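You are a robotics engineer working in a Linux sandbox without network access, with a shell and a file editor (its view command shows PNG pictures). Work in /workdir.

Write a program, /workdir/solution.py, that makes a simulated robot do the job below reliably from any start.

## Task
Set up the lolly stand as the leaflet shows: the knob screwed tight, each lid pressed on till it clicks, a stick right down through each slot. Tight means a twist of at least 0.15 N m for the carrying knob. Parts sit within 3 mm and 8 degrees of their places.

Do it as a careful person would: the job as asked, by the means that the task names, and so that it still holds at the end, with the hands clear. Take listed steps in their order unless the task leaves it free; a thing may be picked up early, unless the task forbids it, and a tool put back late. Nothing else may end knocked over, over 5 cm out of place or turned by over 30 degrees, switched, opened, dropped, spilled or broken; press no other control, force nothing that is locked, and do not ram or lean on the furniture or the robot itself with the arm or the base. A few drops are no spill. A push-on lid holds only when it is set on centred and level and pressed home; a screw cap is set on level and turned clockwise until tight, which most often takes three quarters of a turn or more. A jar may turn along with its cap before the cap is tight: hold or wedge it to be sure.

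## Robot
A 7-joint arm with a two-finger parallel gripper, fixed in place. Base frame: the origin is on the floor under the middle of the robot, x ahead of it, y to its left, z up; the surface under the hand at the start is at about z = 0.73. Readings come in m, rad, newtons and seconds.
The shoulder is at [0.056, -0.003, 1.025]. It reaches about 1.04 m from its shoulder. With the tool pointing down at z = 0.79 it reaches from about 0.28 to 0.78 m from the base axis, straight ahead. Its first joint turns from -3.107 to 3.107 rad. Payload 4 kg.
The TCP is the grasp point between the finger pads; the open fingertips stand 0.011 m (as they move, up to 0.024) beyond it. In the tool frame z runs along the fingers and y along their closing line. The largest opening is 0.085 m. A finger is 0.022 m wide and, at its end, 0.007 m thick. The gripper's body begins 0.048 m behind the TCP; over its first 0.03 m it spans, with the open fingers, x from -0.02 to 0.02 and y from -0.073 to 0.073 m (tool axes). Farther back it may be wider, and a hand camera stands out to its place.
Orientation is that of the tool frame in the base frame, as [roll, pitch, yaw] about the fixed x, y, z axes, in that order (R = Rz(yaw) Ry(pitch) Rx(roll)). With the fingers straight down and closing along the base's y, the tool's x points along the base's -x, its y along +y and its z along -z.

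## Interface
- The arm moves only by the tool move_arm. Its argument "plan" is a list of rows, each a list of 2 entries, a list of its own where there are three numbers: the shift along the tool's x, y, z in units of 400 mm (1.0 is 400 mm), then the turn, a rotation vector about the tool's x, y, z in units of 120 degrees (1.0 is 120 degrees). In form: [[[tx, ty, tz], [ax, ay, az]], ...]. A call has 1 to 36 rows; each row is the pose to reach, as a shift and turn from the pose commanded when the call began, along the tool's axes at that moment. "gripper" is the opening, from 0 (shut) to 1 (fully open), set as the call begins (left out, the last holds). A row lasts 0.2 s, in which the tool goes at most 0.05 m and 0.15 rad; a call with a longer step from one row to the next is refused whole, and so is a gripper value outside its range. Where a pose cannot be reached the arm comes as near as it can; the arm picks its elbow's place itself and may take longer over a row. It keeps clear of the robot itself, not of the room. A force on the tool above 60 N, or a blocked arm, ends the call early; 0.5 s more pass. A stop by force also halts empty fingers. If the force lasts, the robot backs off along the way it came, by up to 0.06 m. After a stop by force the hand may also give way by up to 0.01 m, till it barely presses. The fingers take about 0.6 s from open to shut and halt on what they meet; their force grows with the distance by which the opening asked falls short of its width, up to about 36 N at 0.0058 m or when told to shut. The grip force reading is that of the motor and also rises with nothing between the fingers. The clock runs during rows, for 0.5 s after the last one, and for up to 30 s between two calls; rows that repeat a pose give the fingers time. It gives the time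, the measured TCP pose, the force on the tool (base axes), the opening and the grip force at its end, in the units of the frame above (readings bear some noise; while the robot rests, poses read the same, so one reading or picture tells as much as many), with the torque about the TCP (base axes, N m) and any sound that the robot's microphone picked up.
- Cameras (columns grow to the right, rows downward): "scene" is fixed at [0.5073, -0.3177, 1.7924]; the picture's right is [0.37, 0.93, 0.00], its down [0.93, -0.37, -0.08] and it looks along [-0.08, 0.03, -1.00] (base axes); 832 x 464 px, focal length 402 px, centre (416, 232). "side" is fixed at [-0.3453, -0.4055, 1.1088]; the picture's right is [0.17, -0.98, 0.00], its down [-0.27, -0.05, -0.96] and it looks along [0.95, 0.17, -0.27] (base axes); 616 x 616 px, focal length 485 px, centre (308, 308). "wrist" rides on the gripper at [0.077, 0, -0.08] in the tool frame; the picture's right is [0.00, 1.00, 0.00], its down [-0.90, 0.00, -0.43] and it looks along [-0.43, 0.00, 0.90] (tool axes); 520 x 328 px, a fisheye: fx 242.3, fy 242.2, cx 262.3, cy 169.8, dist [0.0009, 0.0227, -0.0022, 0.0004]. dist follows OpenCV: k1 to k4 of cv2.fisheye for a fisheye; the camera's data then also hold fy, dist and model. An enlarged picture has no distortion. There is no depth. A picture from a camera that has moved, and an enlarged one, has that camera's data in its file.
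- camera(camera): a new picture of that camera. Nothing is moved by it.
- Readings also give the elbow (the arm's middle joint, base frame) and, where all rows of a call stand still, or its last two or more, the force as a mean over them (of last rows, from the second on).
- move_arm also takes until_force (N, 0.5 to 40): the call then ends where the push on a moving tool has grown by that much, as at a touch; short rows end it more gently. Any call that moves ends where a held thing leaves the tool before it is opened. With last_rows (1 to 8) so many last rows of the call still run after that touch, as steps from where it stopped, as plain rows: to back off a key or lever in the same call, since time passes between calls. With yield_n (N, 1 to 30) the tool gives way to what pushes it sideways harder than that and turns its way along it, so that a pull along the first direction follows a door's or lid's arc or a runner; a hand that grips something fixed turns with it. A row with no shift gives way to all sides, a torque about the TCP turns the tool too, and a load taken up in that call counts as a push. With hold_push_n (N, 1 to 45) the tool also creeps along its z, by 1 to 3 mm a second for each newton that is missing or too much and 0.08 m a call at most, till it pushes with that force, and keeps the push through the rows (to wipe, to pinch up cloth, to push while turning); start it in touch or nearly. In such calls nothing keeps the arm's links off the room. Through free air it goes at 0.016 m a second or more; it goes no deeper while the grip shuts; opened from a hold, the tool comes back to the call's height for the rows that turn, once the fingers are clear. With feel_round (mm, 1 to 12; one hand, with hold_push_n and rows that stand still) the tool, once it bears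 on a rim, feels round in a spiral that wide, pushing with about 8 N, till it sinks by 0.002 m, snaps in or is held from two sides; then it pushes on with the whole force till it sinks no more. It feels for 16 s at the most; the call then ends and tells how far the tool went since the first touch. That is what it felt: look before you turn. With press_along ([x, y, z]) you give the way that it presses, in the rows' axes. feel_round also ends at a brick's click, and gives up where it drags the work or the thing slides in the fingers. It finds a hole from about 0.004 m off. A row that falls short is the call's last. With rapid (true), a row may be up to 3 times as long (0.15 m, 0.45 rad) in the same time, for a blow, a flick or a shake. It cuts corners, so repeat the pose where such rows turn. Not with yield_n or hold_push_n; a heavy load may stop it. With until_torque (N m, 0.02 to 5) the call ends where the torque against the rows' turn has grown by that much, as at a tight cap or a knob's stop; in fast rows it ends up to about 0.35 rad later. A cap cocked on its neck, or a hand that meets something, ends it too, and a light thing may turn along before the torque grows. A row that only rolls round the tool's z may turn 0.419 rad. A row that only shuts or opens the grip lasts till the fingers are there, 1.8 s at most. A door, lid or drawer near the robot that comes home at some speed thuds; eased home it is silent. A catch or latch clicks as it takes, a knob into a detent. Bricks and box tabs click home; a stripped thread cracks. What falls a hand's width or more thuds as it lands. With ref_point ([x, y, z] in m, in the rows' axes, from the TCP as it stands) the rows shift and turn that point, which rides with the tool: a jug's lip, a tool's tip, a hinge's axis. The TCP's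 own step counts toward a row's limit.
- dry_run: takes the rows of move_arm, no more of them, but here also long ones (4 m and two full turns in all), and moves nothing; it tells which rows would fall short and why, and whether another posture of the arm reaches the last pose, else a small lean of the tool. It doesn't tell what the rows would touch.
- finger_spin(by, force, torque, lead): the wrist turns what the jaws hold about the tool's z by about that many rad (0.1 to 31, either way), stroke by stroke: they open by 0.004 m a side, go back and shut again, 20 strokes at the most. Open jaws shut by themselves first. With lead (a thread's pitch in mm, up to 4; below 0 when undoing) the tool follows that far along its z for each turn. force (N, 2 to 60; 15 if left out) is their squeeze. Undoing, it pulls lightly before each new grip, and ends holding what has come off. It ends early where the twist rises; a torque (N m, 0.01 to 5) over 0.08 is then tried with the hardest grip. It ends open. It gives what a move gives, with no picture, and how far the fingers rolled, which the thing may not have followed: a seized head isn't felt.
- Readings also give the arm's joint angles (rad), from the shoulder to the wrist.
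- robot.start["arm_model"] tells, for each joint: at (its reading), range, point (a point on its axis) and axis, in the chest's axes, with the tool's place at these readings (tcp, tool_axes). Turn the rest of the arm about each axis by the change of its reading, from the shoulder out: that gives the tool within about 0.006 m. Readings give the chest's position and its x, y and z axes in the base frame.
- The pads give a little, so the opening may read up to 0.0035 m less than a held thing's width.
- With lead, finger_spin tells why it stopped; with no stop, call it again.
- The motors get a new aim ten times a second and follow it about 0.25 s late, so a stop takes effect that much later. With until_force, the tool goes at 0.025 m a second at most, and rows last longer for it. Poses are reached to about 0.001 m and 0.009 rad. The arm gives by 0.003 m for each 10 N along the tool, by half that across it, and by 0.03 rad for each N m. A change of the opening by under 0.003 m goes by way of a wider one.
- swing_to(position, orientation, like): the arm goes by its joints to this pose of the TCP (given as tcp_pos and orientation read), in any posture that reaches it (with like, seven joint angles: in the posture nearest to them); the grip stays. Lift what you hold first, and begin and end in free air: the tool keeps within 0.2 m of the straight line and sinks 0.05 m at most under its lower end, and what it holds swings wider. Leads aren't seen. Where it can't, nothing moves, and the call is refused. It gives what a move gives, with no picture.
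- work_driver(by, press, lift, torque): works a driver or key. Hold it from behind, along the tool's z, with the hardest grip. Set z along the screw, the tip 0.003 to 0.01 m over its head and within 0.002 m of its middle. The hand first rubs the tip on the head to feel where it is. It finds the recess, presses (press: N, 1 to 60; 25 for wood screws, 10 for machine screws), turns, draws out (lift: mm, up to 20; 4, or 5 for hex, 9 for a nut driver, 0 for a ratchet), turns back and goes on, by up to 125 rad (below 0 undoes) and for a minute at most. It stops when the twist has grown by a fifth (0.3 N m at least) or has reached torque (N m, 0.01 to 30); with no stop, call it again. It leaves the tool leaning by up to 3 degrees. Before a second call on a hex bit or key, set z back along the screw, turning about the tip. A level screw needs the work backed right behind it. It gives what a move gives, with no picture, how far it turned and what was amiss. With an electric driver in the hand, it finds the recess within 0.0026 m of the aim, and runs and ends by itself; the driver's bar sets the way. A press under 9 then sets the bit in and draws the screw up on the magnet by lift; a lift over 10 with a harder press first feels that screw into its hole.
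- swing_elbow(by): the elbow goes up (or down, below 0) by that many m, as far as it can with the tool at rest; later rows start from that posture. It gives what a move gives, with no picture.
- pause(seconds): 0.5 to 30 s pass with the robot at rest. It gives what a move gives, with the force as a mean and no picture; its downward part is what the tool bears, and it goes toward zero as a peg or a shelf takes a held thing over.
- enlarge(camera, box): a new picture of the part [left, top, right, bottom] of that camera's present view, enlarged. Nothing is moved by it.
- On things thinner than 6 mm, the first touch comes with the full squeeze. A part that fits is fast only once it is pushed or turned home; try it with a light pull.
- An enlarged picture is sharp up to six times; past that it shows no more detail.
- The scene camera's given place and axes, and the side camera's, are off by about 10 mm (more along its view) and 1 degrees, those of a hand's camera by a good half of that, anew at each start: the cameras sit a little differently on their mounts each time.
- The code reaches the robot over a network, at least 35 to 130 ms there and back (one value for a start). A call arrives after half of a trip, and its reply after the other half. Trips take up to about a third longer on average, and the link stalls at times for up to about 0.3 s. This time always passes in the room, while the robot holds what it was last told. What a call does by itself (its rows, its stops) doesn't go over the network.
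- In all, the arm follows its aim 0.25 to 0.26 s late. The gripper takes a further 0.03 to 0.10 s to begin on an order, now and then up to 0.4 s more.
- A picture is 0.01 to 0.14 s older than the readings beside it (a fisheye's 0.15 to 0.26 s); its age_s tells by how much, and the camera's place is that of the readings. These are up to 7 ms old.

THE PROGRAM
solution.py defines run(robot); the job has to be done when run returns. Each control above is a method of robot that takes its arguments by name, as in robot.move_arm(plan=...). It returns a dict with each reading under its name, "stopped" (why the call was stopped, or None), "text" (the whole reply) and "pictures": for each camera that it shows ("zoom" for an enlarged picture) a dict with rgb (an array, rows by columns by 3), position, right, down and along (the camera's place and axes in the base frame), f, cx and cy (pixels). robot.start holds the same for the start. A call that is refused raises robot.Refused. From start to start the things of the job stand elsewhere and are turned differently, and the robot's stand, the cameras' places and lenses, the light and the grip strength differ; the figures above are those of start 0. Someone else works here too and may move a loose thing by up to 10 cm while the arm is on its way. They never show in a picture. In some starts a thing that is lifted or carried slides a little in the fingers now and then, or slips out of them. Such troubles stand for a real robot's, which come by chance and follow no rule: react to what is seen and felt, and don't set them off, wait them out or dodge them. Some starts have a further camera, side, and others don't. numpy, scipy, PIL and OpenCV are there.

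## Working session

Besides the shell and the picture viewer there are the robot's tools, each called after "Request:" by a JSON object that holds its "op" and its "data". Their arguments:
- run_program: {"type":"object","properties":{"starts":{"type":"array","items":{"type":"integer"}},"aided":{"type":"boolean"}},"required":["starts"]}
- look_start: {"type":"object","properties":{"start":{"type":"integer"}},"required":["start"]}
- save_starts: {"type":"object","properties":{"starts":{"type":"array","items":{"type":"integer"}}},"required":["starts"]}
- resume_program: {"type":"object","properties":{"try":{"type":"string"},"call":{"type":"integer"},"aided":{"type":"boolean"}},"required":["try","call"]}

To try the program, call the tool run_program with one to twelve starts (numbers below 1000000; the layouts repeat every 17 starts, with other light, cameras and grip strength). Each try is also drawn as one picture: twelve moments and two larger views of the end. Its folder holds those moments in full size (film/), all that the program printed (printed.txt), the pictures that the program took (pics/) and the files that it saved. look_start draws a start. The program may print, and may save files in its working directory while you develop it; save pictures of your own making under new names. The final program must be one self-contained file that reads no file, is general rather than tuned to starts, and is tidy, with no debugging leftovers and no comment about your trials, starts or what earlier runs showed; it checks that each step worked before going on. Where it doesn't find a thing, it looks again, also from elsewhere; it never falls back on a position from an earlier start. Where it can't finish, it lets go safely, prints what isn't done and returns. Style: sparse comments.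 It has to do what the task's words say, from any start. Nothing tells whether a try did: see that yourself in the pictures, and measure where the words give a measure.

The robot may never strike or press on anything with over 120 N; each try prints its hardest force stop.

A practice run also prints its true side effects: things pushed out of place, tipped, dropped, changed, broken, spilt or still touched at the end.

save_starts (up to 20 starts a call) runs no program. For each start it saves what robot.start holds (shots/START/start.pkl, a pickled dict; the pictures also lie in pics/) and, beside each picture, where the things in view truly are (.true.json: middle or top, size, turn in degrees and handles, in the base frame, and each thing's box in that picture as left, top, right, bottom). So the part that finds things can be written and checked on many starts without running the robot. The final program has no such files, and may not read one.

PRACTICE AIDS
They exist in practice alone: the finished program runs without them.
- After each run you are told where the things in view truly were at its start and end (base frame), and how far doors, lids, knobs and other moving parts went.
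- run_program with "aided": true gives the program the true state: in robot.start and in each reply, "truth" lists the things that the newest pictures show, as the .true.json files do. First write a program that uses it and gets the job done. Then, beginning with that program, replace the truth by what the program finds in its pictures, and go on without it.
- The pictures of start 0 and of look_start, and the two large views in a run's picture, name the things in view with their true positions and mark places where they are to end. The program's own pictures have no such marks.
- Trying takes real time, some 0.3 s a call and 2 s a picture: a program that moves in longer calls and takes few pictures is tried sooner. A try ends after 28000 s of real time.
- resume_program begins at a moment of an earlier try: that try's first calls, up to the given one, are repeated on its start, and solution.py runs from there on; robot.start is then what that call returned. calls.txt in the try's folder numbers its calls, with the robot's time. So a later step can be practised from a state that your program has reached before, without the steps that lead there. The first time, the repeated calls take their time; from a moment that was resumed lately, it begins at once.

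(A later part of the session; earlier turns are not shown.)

View /workdir/pics/m0.png

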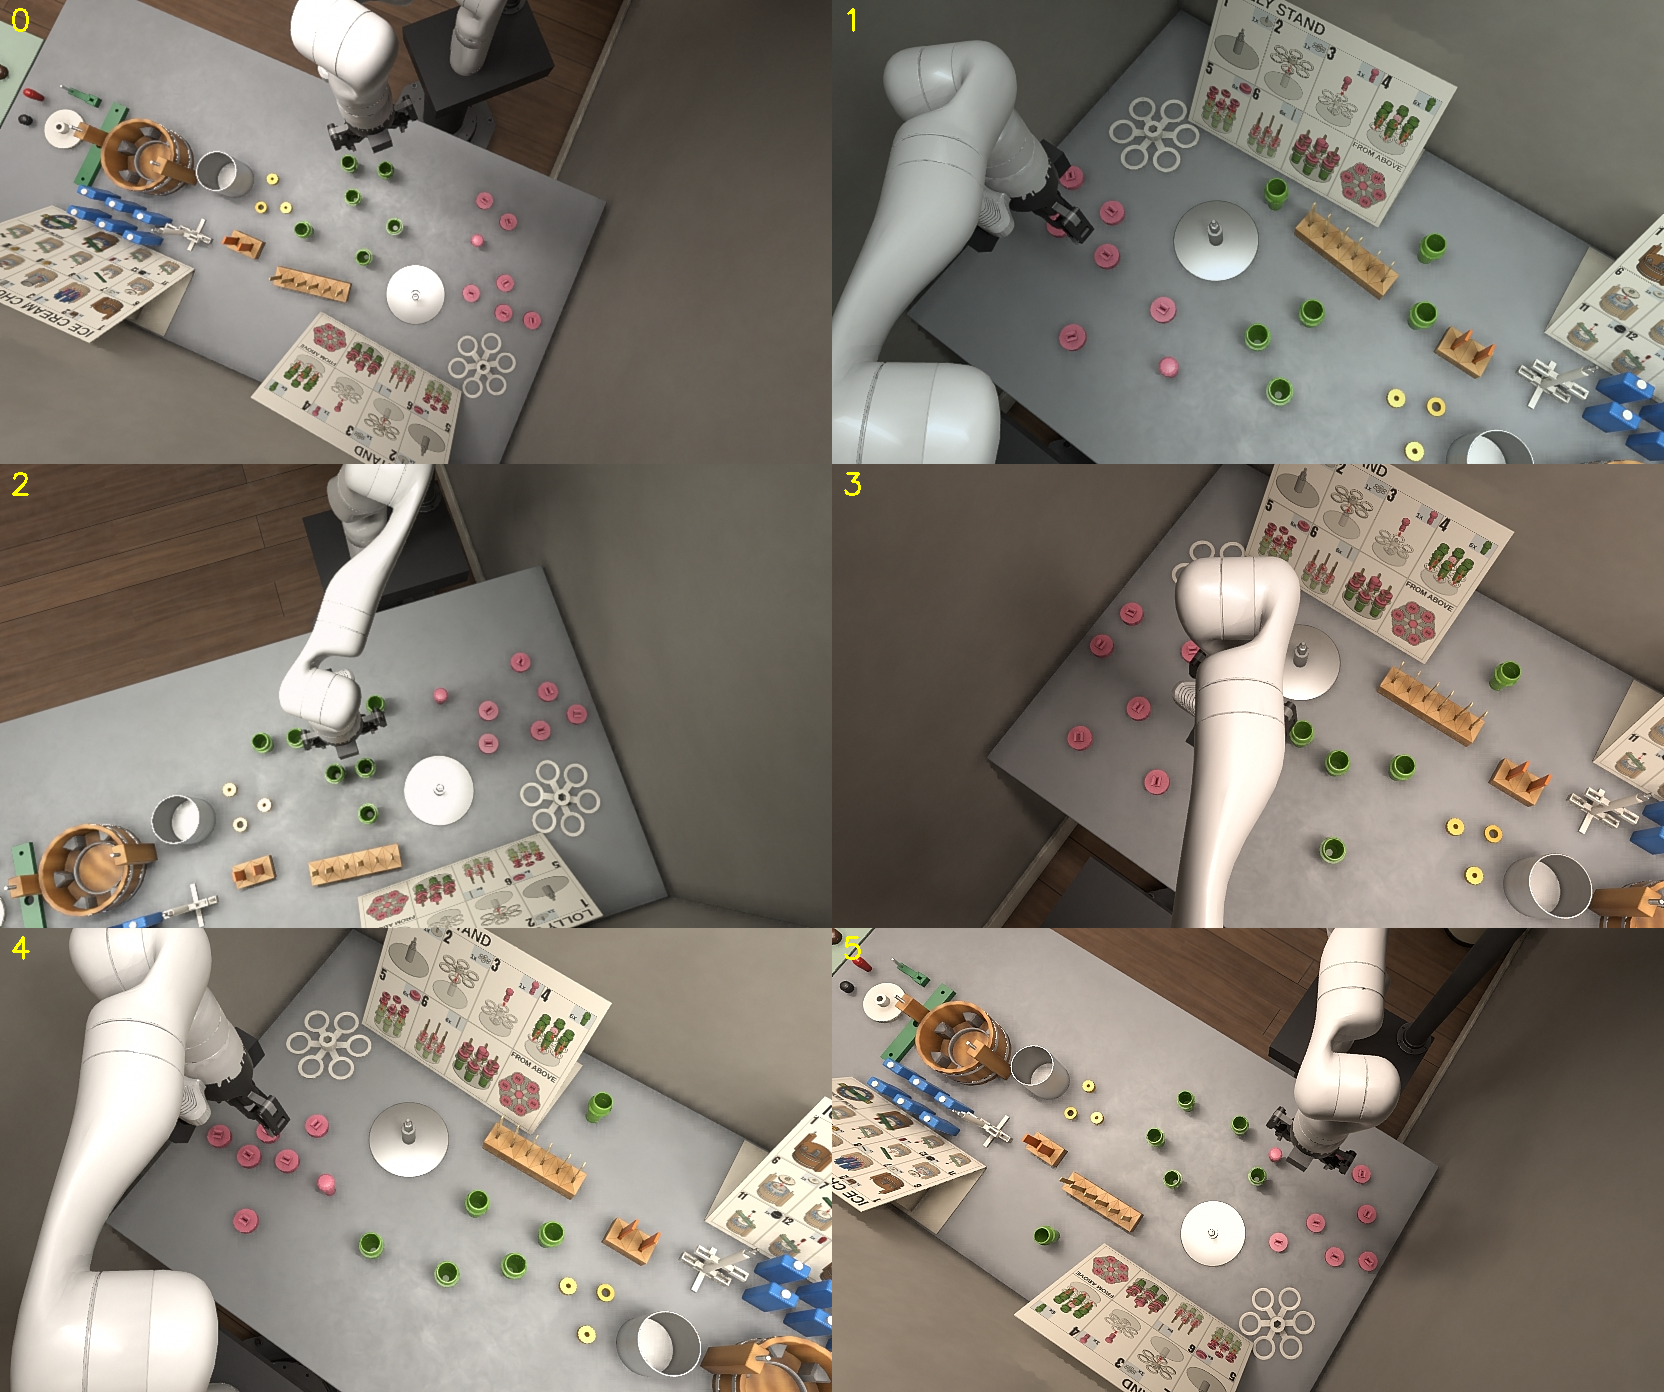

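View /workdir/pics/m1.png

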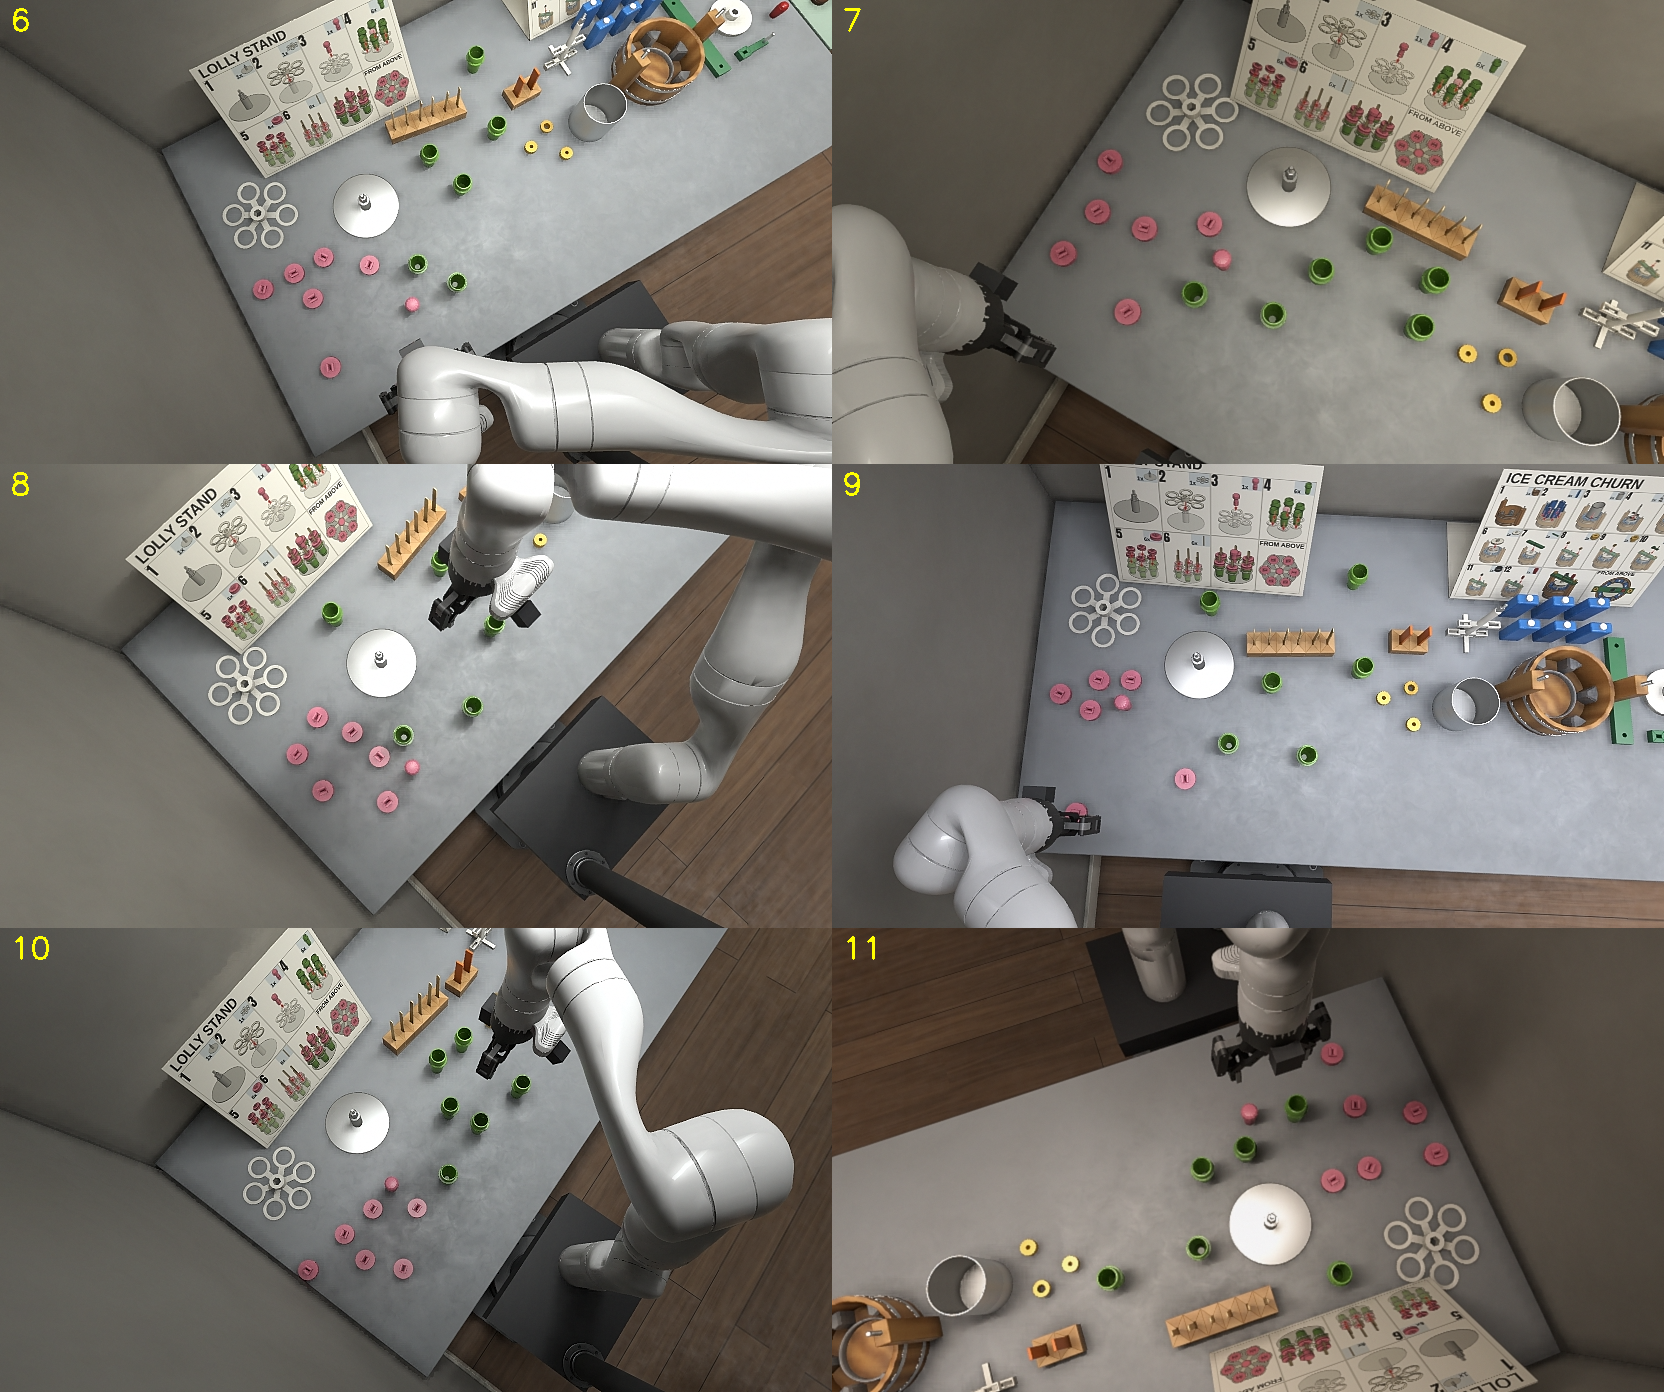

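View /workdir/pics/m2.png

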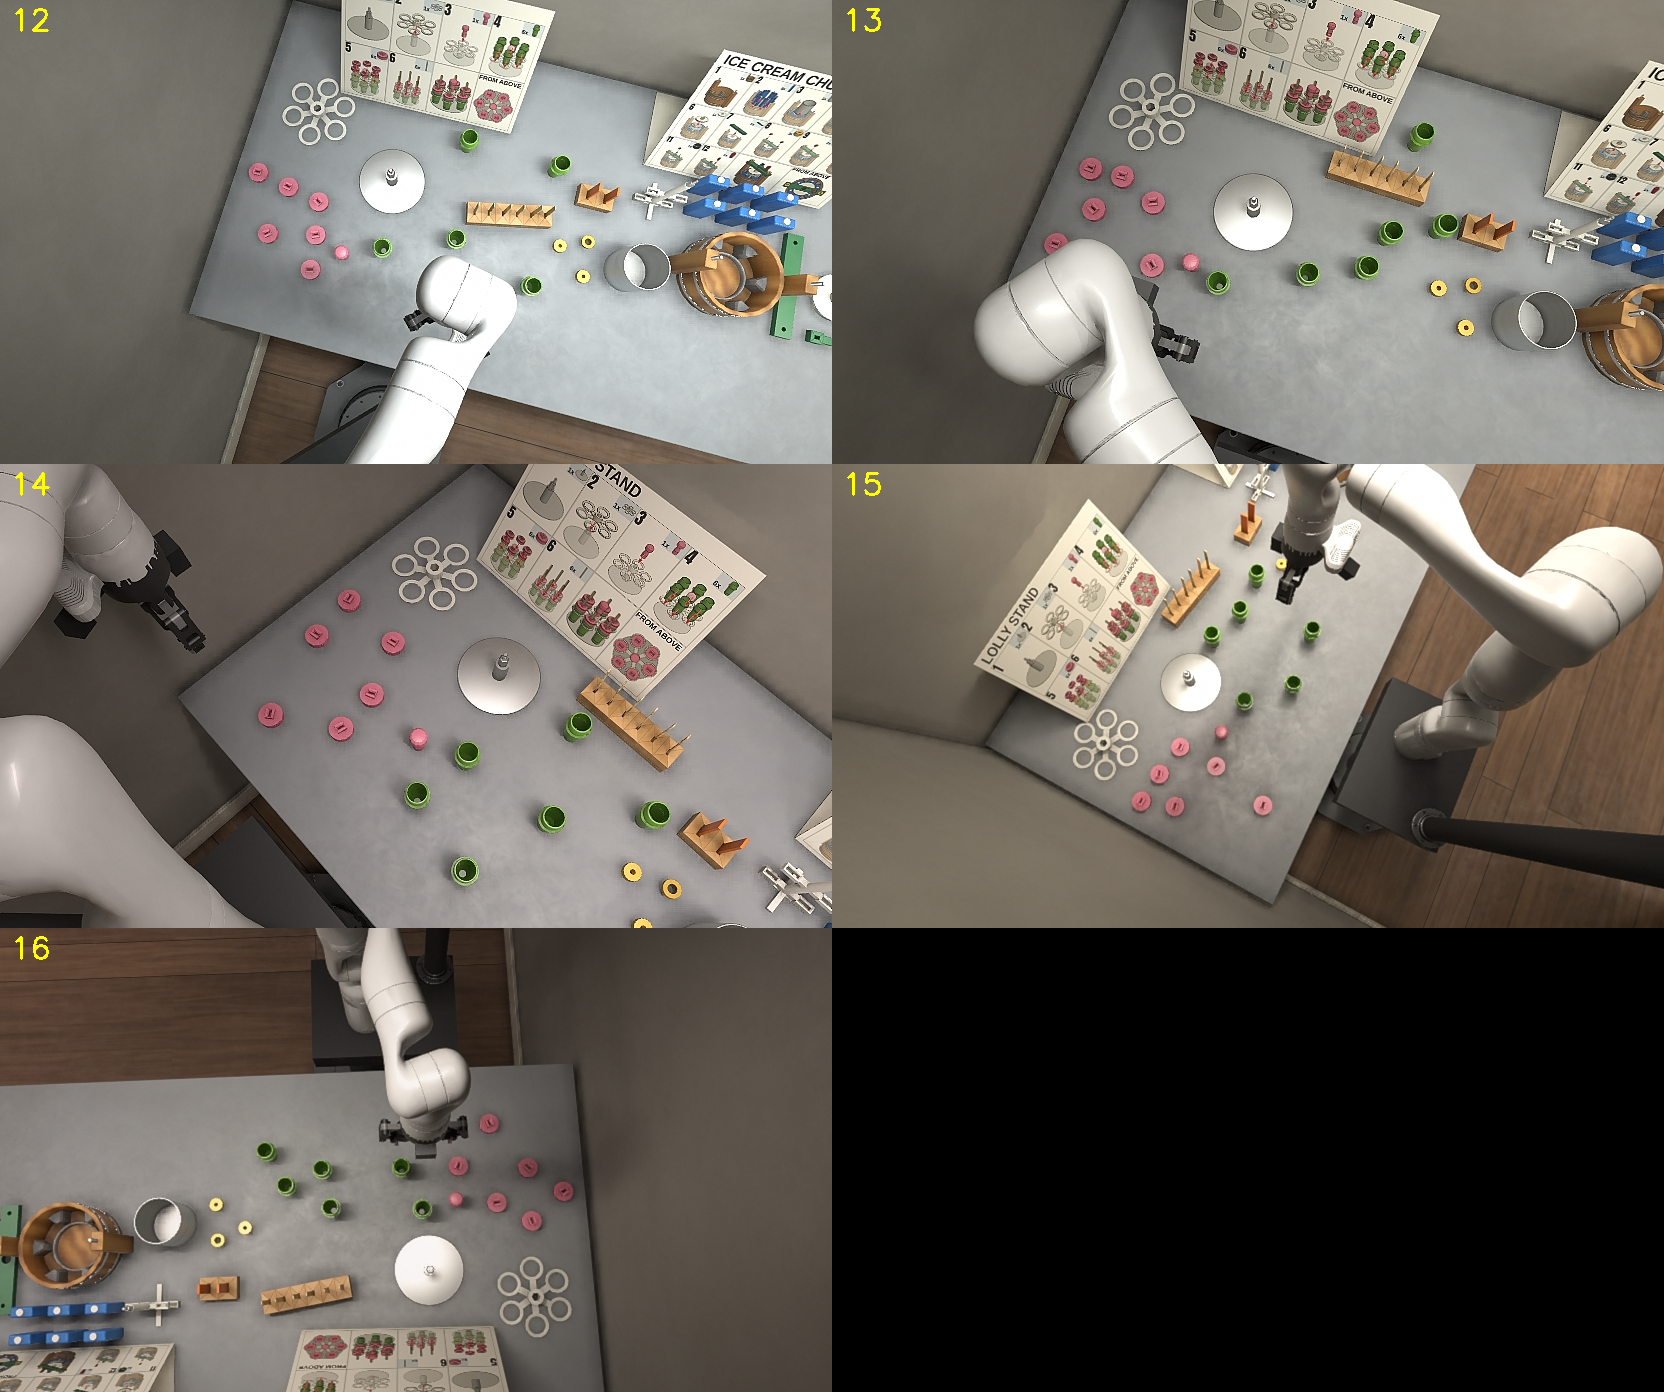

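```bash
cd /workdir; cat > dump2.py <<'E'
import pickle, json, glob, numpy as np
for i in range(17):
    s=pickle.load(open(f'shots/{i}/start.pkl','rb'))
    print('==',i,s['tcp_pos'],list(s['pictures']),'sh',s['arm_model']['point'][1],s['chest position'])
    seen={}
    for f in glob.glob(f'shots/{i}/pics/*.true.json'):
        for t in json.load(open(f))['things']:
            seen[(t['name'],tuple(t['centre']))]=t
    for n in ('lolly stand base','ring holder','carrying knob','lolly mould','lolly stick'):
        ts=[t for k,t in sorted(seen.items()) if k[0]==n]
        if n=='lolly stick': ts=[ts[0],ts[-1]]
        if n=='lolly mould': ts=[max(ts,key=lambda t:np.hypot(*t['centre'][:2])),min(ts,key=lambda t:np.hypot(*t['centre'][:2]))]
        print('  ',n[-6:],[(t['centre'][:2],round(float(np.hypot(t['centre'][0]-.06,t['centre'][1])),2),t['yaw']) for t in ts],end='')
    print()
E
python3 dump2.py
```

```text
== 0 [0.2821, -0.3099, 1.1015] ['scene', 'wrist', 'side'] sh [0.0556, -0.0031, 0.0] [-0.0, -0.0001, 1.0249]
   d base [([0.598, -0.36], 0.65, -137.0)]   holder [([0.831, -0.265], 0.82, -105.0)]   g knob [([0.524, -0.162], 0.49, -2.0)]    mould [([0.339, -0.562], 0.63, -49.0), ([0.273, -0.314], 0.38, -64.0)]    stick [([0.429, -0.662], 0.76, -35.0), ([0.521, -0.53], 0.7, -35.0)]
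== 1 [0.4357, 0.1467, 1.0303] ['scene', 'wrist', 'side'] sh [0.0581, -0.005, 0.0] [0.0, 0.0001, 1.0247]
   d base [([0.615, 0.023], 0.56, -90.0)]   holder [([0.725, 0.25], 0.71, -60.0)]   g knob [([0.381, -0.053], 0.33, -146.0)]    mould [([0.803, -0.304], 0.8, -67.0), ([0.451, -0.222], 0.45, -119.0)]    stick [([0.712, -0.263], 0.7, -5.0), ([0.727, -0.104], 0.68, -5.0)]
== 2 [0.512, -0.1539, 1.02] ['scene', 'wrist', 'side'] sh [0.0607, -0.0053, 0.0] [0.0, 0.0, 1.0248]
   d base [([0.637, -0.01], 0.58, 176.0)]   holder [([0.732, 0.24], 0.71, -54.0)]   g knob [([0.441, 0.054], 0.38, -140.0)]    mould [([0.643, -0.171], 0.61, -29.0), ([0.422, -0.09], 0.37, 128.0)]    stick [([0.727, -0.307], 0.73, -5.0), ([0.742, -0.148], 0.7, -5.0)]
== 3 [0.4517, 0.0858, 1.0717] ['scene', 'wrist', 'side'] sh [0.0571, -0.0046, 0.0] [-0.0001, -0.0002, 1.0246]
   d base [([0.671, 0.107], 0.62, -87.0)]   holder [([0.735, 0.348], 0.76, -60.0)]   g knob [([0.418, 0.095], 0.37, -21.0)]    mould [([0.839, -0.227], 0.81, -14.0), ([0.398, -0.125], 0.36, 34.0)]    stick [([0.723, -0.221], 0.7, -1.0), ([0.725, -0.061], 0.67, -1.0)]
== 4 [0.4425, 0.1252, 1.0823] ['scene', 'wrist', 'side'] sh [0.0576, -0.0048, 0.0] [0.0, 0.0002, 1.0248]
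   d base [([0.639, 0.005], 0.58, -109.0)]   holder [([0.725, 0.258], 0.71, -60.0)]   g knob [([0.472, 0.073], 0.42, -114.0)]    mould [([0.875, -0.272], 0.86, 43.0), ([0.422, -0.062], 0.37, -58.0)]    stick [([0.725, -0.299], 0.73, 0.0), ([0.725, -0.139], 0.68, 0.0)]
== 5 [0.4316, 0.0832, 1.1027] ['scene', 'wrist', 'side'] sh [0.0571, -0.0045, 0.0] [0.0, 0.0003, 1.0247]
   d base [([0.635, 0.009], 0.58, -9.0)]   holder [([0.727, 0.246], 0.71, -57.0)]   g knob [([0.401, 0.033], 0.34, -171.0)]    mould [([0.844, -0.305], 0.84, 105.0), ([0.388, -0.075], 0.34, -165.0)]    stick [([0.713, -0.201], 0.68, 1.0), ([0.716, -0.329], 0.73, 1.0)]
== 6 [0.262, 0.3839, 1.0782] ['scene', 'wrist', 'side'] sh [0.0647, -0.0027, 0.0] [-0.0001, 0.0, 1.0247]
   d base [([0.628, 0.327], 0.66, -3.0)]   holder [([0.731, 0.553], 0.87, -60.0)]   g knob [([0.372, 0.347], 0.47, -175.0)]    mould [([0.805, -0.075], 0.75, 87.0), ([0.364, 0.24], 0.39, 130.0)]    stick [([0.728, 0.021], 0.67, -9.0), ([0.751, 0.18], 0.71, -9.0)]
== 7 [0.2545, 0.383, 1.0568] ['scene', 'wrist', 'side'] sh [0.0647, -0.0026, 0.0] [-0.0002, -0.0, 1.0248]
   d base [([0.682, 0.216], 0.66, -96.0)]   holder [([0.73, 0.448], 0.81, -59.0)]   g knob [([0.497, 0.25], 0.5, -175.0)]    mould [([0.651, 0.03], 0.59, 115.0), ([0.453, 0.129], 0.41, 177.0)]    stick [([0.725, -0.099], 0.67, 0.0), ([0.725, 0.061], 0.67, 0.0)]
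== 8 [0.4584, 0.0378, 1.0949] ['scene', 'wrist', 'side'] sh [0.0563, -0.0039, 0.0] [0.0001, 0.0001, 1.0249]
   d base [([0.558, 0.154], 0.52, 161.0)]   holder [([0.732, 0.396], 0.78, -57.0)]   g knob [([0.349, 0.269], 0.39, 78.0)]    mould [([0.699, 0.157], 0.66, 20.0), ([0.347, 0.093], 0.3, 65.0)]    stick [([0.698, -0.014], 0.64, 7.0), ([0.717, -0.173], 0.68, 7.0)]
== 9 [0.281, 0.3505, 1.0018] ['scene', 'wrist', 'side'] sh [0.0645, -0.0029, 0.0] [0.0, 0.0001, 1.0249]
   d base [([0.613, 0.173], 0.58, -85.0)]   holder [([0.729, 0.394], 0.78, -59.0)]   g knob [([0.512, 0.326], 0.56, -93.0)]    mould [([0.821, -0.168], 0.78, -59.0), ([0.419, -0.066], 0.37, -133.0)]    stick [([0.661, 0.054], 0.6, 3.0), ([0.67, -0.105], 0.62, 3.0)]
== 10 [0.4465, -0.1725, 1.0425] ['scene', 'wrist', 'side'] sh [0.0609, -0.0053, 0.0] [-0.0, -0.0001, 1.0247]
   d base [([0.667, 0.025], 0.61, -164.0)]   holder [([0.725, 0.25], 0.71, -60.0)]   g knob [([0.503, 0.102], 0.45, 111.0)]    mould [([0.576, -0.286], 0.59, 49.0), ([0.413, 0.01], 0.35, 48.0)]    stick [([0.699, -0.35], 0.73, -6.0), ([0.717, -0.191], 0.68, -6.0)]
== 11 [0.453, 0.0781, 1.0993] ['scene', 'wrist', 'side'] sh [0.0571, -0.0045, 0.0] [-0.0001, 0.0002, 1.0249]
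   d base [([0.607, 0.034], 0.55, 1.0)]   holder [([0.741, 0.303], 0.75, -62.0)]   g knob [([0.402, 0.067], 0.35, 149.0)]    mould [([0.736, 0.113], 0.69, 96.0), ([0.425, 0.152], 0.4, -127.0)]    stick [([0.733, -0.183], 0.7, -1.0), ([0.737, -0.023], 0.68, -1.0)]
== 12 [0.2927, -0.3546, 1.0008] ['scene', 'wrist', 'side'] sh [0.0555, -0.0029, 0.0] [0.0, 0.0, 1.0249]
   d base [([0.589, -0.411], 0.67, -139.0)]   holder [([0.827, -0.345], 0.84, -109.0)]   g knob [([0.493, -0.23], 0.49, -124.0)]    mould [([0.417, -0.752], 0.83, 49.0), ([0.254, -0.426], 0.47, 0.0)]    stick [([0.337, -0.666], 0.72, -33.0), ([0.425, -0.532], 0.65, -33.0)]
== 13 [0.3066, 0.3427, 1.0925] ['scene', 'wrist', 'side'] sh [0.0644, -0.0031, 0.0] [0.0002, 0.0002, 1.0248]
   d base [([0.589, 0.289], 0.6, -9.0)]   holder [([0.725, 0.55], 0.86, -60.0)]   g knob [([0.451, 0.364], 0.53, -130.0)]    mould [([0.822, 0.027], 0.76, 175.0), ([0.496, 0.156], 0.46, -99.0)]    stick [([0.725, 0.001], 0.67, 0.0), ([0.725, 0.161], 0.68, 0.0)]
== 14 [0.2735, 0.3698, 1.0832] ['scene', 'wrist', 'side'] sh [0.0646, -0.0028, 0.0] [0.0, 0.0001, 1.025]
   d base [([0.656, 0.107], 0.61, 49.0)]   holder [([0.725, 0.35], 0.75, -60.0)]   g knob [([0.454, 0.113], 0.41, 9.0)]    mould [([0.639, -0.246], 0.63, 53.0), ([0.355, -0.096], 0.31, -37.0)]    stick [([0.748, -0.07], 0.69, 1.0), ([0.75, -0.169], 0.71, 1.0)]
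== 15 [0.4503, -0.093, 1.0565] ['scene', 'wrist', 'side'] sh [0.0612, -0.0052, 0.0] [0.0, 0.0001, 1.0249]
   d base [([0.615, 0.115], 0.57, -90.0)]   holder [([0.725, 0.35], 0.75, -60.0)]   g knob [([0.479, 0.199], 0.46, -82.0)]    mould [([0.591, -0.208], 0.57, 23.0), ([0.379, 0.016], 0.32, 102.0)]    stick [([0.717, -0.174], 0.68, -9.0), ([0.74, -0.016], 0.68, -9.0)]
== 16 [0.4465, 0.1095, 1.1097] ['scene', 'wrist', 'side'] sh [0.0604, -0.0054, 0.0] [-0.0001, 0.0003, 1.0248]
   d base [([0.666, 0.122], 0.62, 2.0)]   holder [([0.735, 0.352], 0.76, -59.0)]   g knob [([0.515, 0.187], 0.49, -125.0)]    mould [([0.535, 0.112], 0.49, 180.0), ([0.441, 0.069], 0.39, -77.0)]    stick [([0.695, -0.067], 0.64, 9.0), ([0.719, -0.226], 0.7, 9.0)]
```

```bash
cd /workdir; mkdir -p dev; cat > solution.py <<'E'
import numpy as np, pickle
from scipy.spatial.transform import Rotation as Rot
from PIL import Image

def proj(p,X):
    d=np.asarray(X)-p['position']
    return p['cx']+p['f']*(d@p['right'])/(d@p['along']), p['cy']+p['f']*(d@p['down'])/(d@p['along'])

def run(robot):
    s=robot.start
    print(s.keys())
    print(s.get('truth'))
    r=robot.enlarge(camera='scene',box=[360,0,620,210])
    print(r.keys(), r['text'])
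    print({k:(v.shape if k=='rgb' else v) for k,v in r['pictures']['zoom'].items()})
    T={t['name']:t for t in s['truth']}
    for cam in ('scene','side'):
        p=s['pictures'][cam]
        for n,h in (('lolly stand base',45),('ring holder',55),('carrying knob',25),('lolly mould',30),('mould lid',20),('lolly stick',50)):
            u,v=proj(p,T[n]['centre'])
            try:
                robot.enlarge(camera=cam,box=[int(u-h),int(v-h),int(u+h),int(v+h)])
            except robot.Refused as e: print(cam,n,e)
    r=robot.dry_run(plan=[[[0,0,0.1],[0,0,0]],[[-1.5,0,0.5],[0,0,0]]])
    print(r)
    r=robot.move_arm(plan=[[[0,0,0.1],[0,0,0]]])
    print({k:v for k,v in r.items() if k not in('pictures',)}, list(r['pictures']))
    r=robot.enlarge(camera='wrist',box=[200,100,320,220])
    print({k:(v.shape if k=='rgb' else v) for k,v in r['pictures']['zoom'].items()})
    r=robot.camera(camera='wrist')
    print(r.keys(), r['text'])
E
```

```text
(no output)
```

Request:
{"op": "run_program", "data": {"starts": [4], "aided": true}}

```text
start 4: the program ran to its end; ended at 2 s after 17 calls; force stops 0; side effects: none; picture: runs/002_start4/film.png
truly, at the start (base frame, m): lolly stand base middle [0.639, 0.005, 0.777], turned -109.0 degrees; ring holder middle [0.725, 0.258, 0.741], turned -60.0 degrees; lolly mould middle [0.587, -0.176, 0.767], turned 35.0 degrees; lolly stick middle [0.725, -0.139, 0.795], turned 0.0 degrees; lolly mould middle [0.422, -0.062, 0.767], turned -58.0 degrees; lolly stick middle [0.725, -0.171, 0.795], turned 0.0 degrees; lolly mould middle [0.451, -0.198, 0.767], turned 101.0 degrees; lolly stick middle [0.725, -0.205, 0.795], turned 0.0 degrees; lolly mould middle [0.525, -0.286, 0.767], turned -149.0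 degrees; lolly stick middle [0.725, -0.235, 0.795], turned 0.0 degrees; lolly mould middle [0.875, -0.272, 0.767], turned 43.0 degrees; lolly stick middle [0.725, -0.269, 0.795], turned 0.0 degrees; lolly mould middle [0.608, -0.313, 0.767], turned 14.0 degrees; lolly stick middle [0.725, -0.299, 0.795], turned 0.0 degrees; carrying knob middle [0.472, 0.073, 0.759], turned -114.0 degrees; mould lid middle [0.443, 0.314, 0.741], turned 113.0 degrees
truly, at the end (base frame, m): lolly stand base middle [0.639, 0.005, 0.777], turned -109.0 degrees; ring holder middle [0.725, 0.258, 0.741], turned -60.0 degrees; lolly mould middle [0.587, -0.176, 0.767], turned 35.0 degrees; lolly stick middle [0.725, -0.139, 0.795], turned 0.0 degrees; lolly mould middle [0.422, -0.062, 0.767], turned -58.0 degrees; lolly stick middle [0.725, -0.171, 0.795], turned 0.0 degrees; lolly mould middle [0.451, -0.198, 0.767], turned 101.0 degrees; lolly stick middle [0.725, -0.205, 0.795], turned 0.0 degrees; lolly mould middle [0.525, -0.286, 0.767], turned -149.0 degrees; lolly stick middle [0.725, -0.235, 0.795], turned 0.0 degrees; lolly mould middle [0.875, -0.272, 0.767], turned 43.0 degrees; lolly stick middle [0.725, -0.269, 0.795], turned 0.0 degrees; lolly mould middle [0.608, -0.313, 0.767], turned 14.0 degrees; lolly stick middle [0.725, -0.299, 0.795], turned 0.0 degrees; carrying knob middle [0.472, 0.073, 0.759], turned -114.0 degrees; mould lid middle [0.443, 0.314, 0.741], turned 113.0 degrees
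0.73, 0.823]}, {'name': 'ring holder', 'centre': [0.725, 0.258, 0.741], 'size': [0.176, 0.159, 0.022], 'yaw': -60.0, 'tilt': 0, 'foot_top_z': [0.73, 0.752]}, {'name': 'lolly mould', 'centre': [0.587, -0.176, 0.767], 'size': [0.044, 0.044, 0.075], 'yaw': 35.0, 'tilt': 0, 'foot_top_z': [0.73, 0.805]}, {'name': 'lolly stick', 'centre': [0.725, -0.139, 0.795], 'size': [0.01, 0.002, 0.114], 'yaw': 0.0, 'tilt': 1, 'foot_top_z': [0.738, 0.852]}, {'name': 'lolly mould', 'centre': [0.422, -0.062, 0.767], 'size': [0.044, 0.044, 0.075], 'yaw': -58.0, 'tilt': 0, 'foot_top_z': [0.73, 0.805]}, {'name': 'lolly stick', 'centre': [0.725, -0.171, 0.795], 'size': [0.01, 0.002, 0.114], 'yaw': 0.0, 'tilt': 1, 'foot_top_z': [0.738, 0.852]}, {'name': 'lolly mould', 'centre': [0.451, -0.198, 0.767], 'size': [0.044, 0.044, 0.075], 'yaw': 101.0, 'tilt': 0, 'foot_top_z': [0.73, 0.805]}, {'name': 'lolly stick', 'centre': [0.725, -0.205, 0.795], 'size': [0.01, 0.002, 0.114], 'yaw': 0.0, 'tilt': 1, 'foot_top_z': [0.738, 0.852]}, {'name': 'lolly mould', 'centre': [0.525, -0.286, 0.767], 'size': [0.044, 0.044, 0.075], 'yaw': -149.0, 'tilt': 0, 'foot_top_z': [0.73, 0.805]}, {'name': 'lolly stick', 'centre': [0.725, -0.235, 0.795], 'size': [0.01, 0.002, 0.114], 'yaw': 0.0, 'tilt': 1, 'foot_top_z': [0.738, 0.852]}, {'name': 'lolly mould', 'centre': [0.875, -0.272, 0.767], 'size': [0.044, 0.044, 0.075], 'yaw': 43.0, 'tilt': 0, 'foot_top_z': [0.73, 0.805]}, {'name': 'lolly stick', 'centre': [0.725, -0.269, 0.795], 'size': [0.01, 0.002, 0.114], 'yaw': 0.0, 'tilt': 1, 'foot_top_z': [0.738, 0.852]}, {'name': 'lolly mould', 'centre': [0.608, -0.313, 0.767], 'size': [0.044, 0.044, 0.075], 'yaw': 14.0, 'tilt': 0, 'foot_top_z': [0.73, 0.805]}, {'name': 'lolly stick', 'centre': [0.725, -0.299, 0.795], 'size': [0.01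, 0.002, 0.114], 'yaw': 0.0, 'tilt': 1, 'foot_top_z': [0.738, 0.852]}, {'name': 'carrying knob', 'centre': [0.472, 0.073, 0.759], 'size': [0.032, 0.032, 0.058], 'yaw': -114.0, 'tilt': 0, 'foot_top_z': [0.73, 0.788]}, {'name': 'mould lid', 'centre': [0.443, 0.314, 0.741], 'size': [0.044, 0.044, 0.022], 'yaw': 113.0, 'tilt': 0, 'foot_top_z': [0.73, 0.752]}]} []
{'position': array([0.3659, 0.1254, 1.123 ]), 'right': array([ 0.e+00,  1.e+00, -9.e-04]), 'down': array([9.019e-01, 4.000e-04, 4.319e-01]), 'along': array([ 4.319e-01, -8.000e-04, -9.019e-01]), 'f': 999.0, 'cx': 270.2, 'cy': 303.7, 'age_s': 0.26, 'rgb': (520, 520, 3)}
dict_keys(['stopped', 'text', 'taken', 'truth', 'pictures']) taken
```

```bash
cd /workdir; ls runs/* runs/002_start4/pics; cat runs/002_start4/calls.txt; python3 - <<'E'
import re
t=open('runs/002_start4/printed.txt').read()
t=re.sub(r"\{'name'.*?\}(, )?","",t)
print(t)
E
cat > dev/mont.py <<'E'
import sys, numpy as np, cv2
from PIL import Image
out=sys.argv[1]; cols=int(sys.argv[2]); w=int(sys.argv[3]); fs=sys.argv[4:]
ims=[]
for f in fs:
    im=np.array(Image.open(f).convert('RGB')); h=int(im.shape[0]*w/im.shape[1])
    im=cv2.resize(im,(w,h),interpolation=cv2.INTER_AREA if w<im.shape[1] else cv2.INTER_CUBIC)
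    cv2.putText(im,f.split('/')[-1][:-4],(3,14),0,.45,(255,255,0),1); ims.append(im)
H=max(i.shape[0] for i in ims)
ims=[np.pad(i,((0,H-i.shape[0]),(0,0),(0,0))) for i in ims]
while len(ims)%cols: ims.append(ims[0]*0)
Image.fromarray(np.vstack([np.hstack(ims[j:j+cols]) for j in range(0,len(ims),cols)])).save(out)
E
python3 dev/mont.py pics/a.png 4 400 $(ls runs/002_start4/pics/*zoom*.png | sed -n 2,13p)
```

```text
runs/002_start4:
calls.txt
film
film.png
pics
printed.txt
solution.py

runs/002_start4/pics:
000_scene.json
000_scene.png
000_side.json
000_side.png
000_wrist.json
000_wrist.png
001_zoom.json
001_zoom.png
002_zoom.json
002_zoom.png
003_zoom.json
003_zoom.png
004_zoom.json
004_zoom.png
005_zoom.json
005_zoom.png
006_zoom.json
006_zoom.png
007_zoom.json
007_zoom.png
008_zoom.json
008_zoom.png
009_zoom.json
009_zoom.png
010_zoom.json
010_zoom.png
011_zoom.json
011_zoom.png
012_zoom.json
012_zoom.png
013_zoom.json
013_zoom.png
016_zoom.json
016_zoom.png
017_wrist.json
017_wrist.png
1 0.1 s enlarge
2 0.2 s enlarge
3 0.3 s enlarge
4 0.3 s enlarge
5 0.5 s enlarge
6 0.6 s enlarge
7 0.6 s enlarge
8 0.7 s enlarge
9 0.8 s enlarge
10 0.9 s enlarge
11 1.0 s enlarge
12 1.1 s enlarge
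13 1.2 s enlarge
14 1.3 s dry_run
15 2.2 s move_arm
16 2.3 s enlarge
17 2.4 s camera
dict_keys(['stopped', 'text', 'time', 'tcp_pos', 'orientation', 'ft_force', 'moment', 'width', 'grasp_force', 'joint angles', 'elbow', 'chest position', 'chest axes', 'truth', 'pictures', 'arm_model'])
[]
dict_keys(['stopped', 'text', '2.21 times; it has an f, cx and cy of its own', 'truth', 'pictures']) 2.21 times; it has an f, cx and cy of its own
{'position': array([ 0.2801, -0.2396,  1.7938]), 'right': array([ 0.548 , -0.8365,  0.    ]), 'down': array([-0.7854, -0.5146, -0.344 ]), 'along': array([ 0.2878,  0.1885, -0.939 ]), 'f': 1302.9, 'cx': 252.5, 'cy': 512.6, 'age_s': 0.125, 'rgb': (464, 832, 3)}
{'stopped': None, 'text': 'would fall short: row 2 (row 2: joint 4 at its end (1 is at the shoulder); short by 0.31 m and 0.0 rad; no clear posture reaches the last pose from here)', 'would fall short': 'row 2 (row 2: joint 4 at its end (1 is at the shoulder); short by 0.31 m and 0.0 rad; no clear posture reaches the last pose from here)', 'truth': [], 'pictures': {}}
{'stopped': None, 'text': "time: 2.2\ntcp_pos: [0.4427, 0.1247, 1.0423]\norientation: [-3.141, 0.0, -3.141]\nft_force: [-0.2, 0.8, -0.7]\nmoment: [-0.02, -0.02, -0.01]\nwidth: 0.0852\ngrasp_force: 0.1\njoint angles: [-0.452, 0.45, -1.143, 1.571, 0.414, 1.389, 2.412]\nelbow: [0.2139, -0.088, 1.4065]\njoints allow a turn about the tool's z of: [5.934, -1.222]\nchest position: [0.0, 0.0002, 1.0248]\nchest axes: [[1.0, 0.0, 0.0], [0.0, 1.0, 0.0], [0.0, 0.0, 1.0]]", 'time': 2.2, 'tcp_pos': [0.4427, 0.1247, 1.0423], 'orientation': [-3.141, 0.0, -3.141], 'ft_force': [-0.2, 0.8, -0.7], 'moment': [-0.02, -0.02, -0.01], 'width': 0.0852, 'grasp_force': 0.1, 'joint angles': [-0.452, 0.45, -1.143, 1.571, 0.414, 1.389, 2.412], 'elbow': [0.2139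, -0.088, 1.4065], "joints allow a turn about the tool's z of": [5.934, -1.222], 'chest position': [0.0, 0.0002, 1.0248], 'chest axes': [[1.0, 0.0, 0.0], [0.0, 1.0, 0.0], [0.0, 0.0, 1.0]], 'truth': []} []
{'position': array([0.3659, 0.1254, 1.123 ]), 'right': array([ 0.e+00,  1.e+00, -9.e-04]), 'down': array([9.019e-01, 4.000e-04, 4.319e-01]), 'along': array([ 4.319e-01, -8.000e-04, -9.019e-01]), 'f': 999.0, 'cx': 270.2, 'cy': 303.7, 'age_s': 0.26, 'rgb': (520, 520, 3)}
dict_keys(['stopped', 'text', 'taken', 'truth', 'pictures']) taken
```

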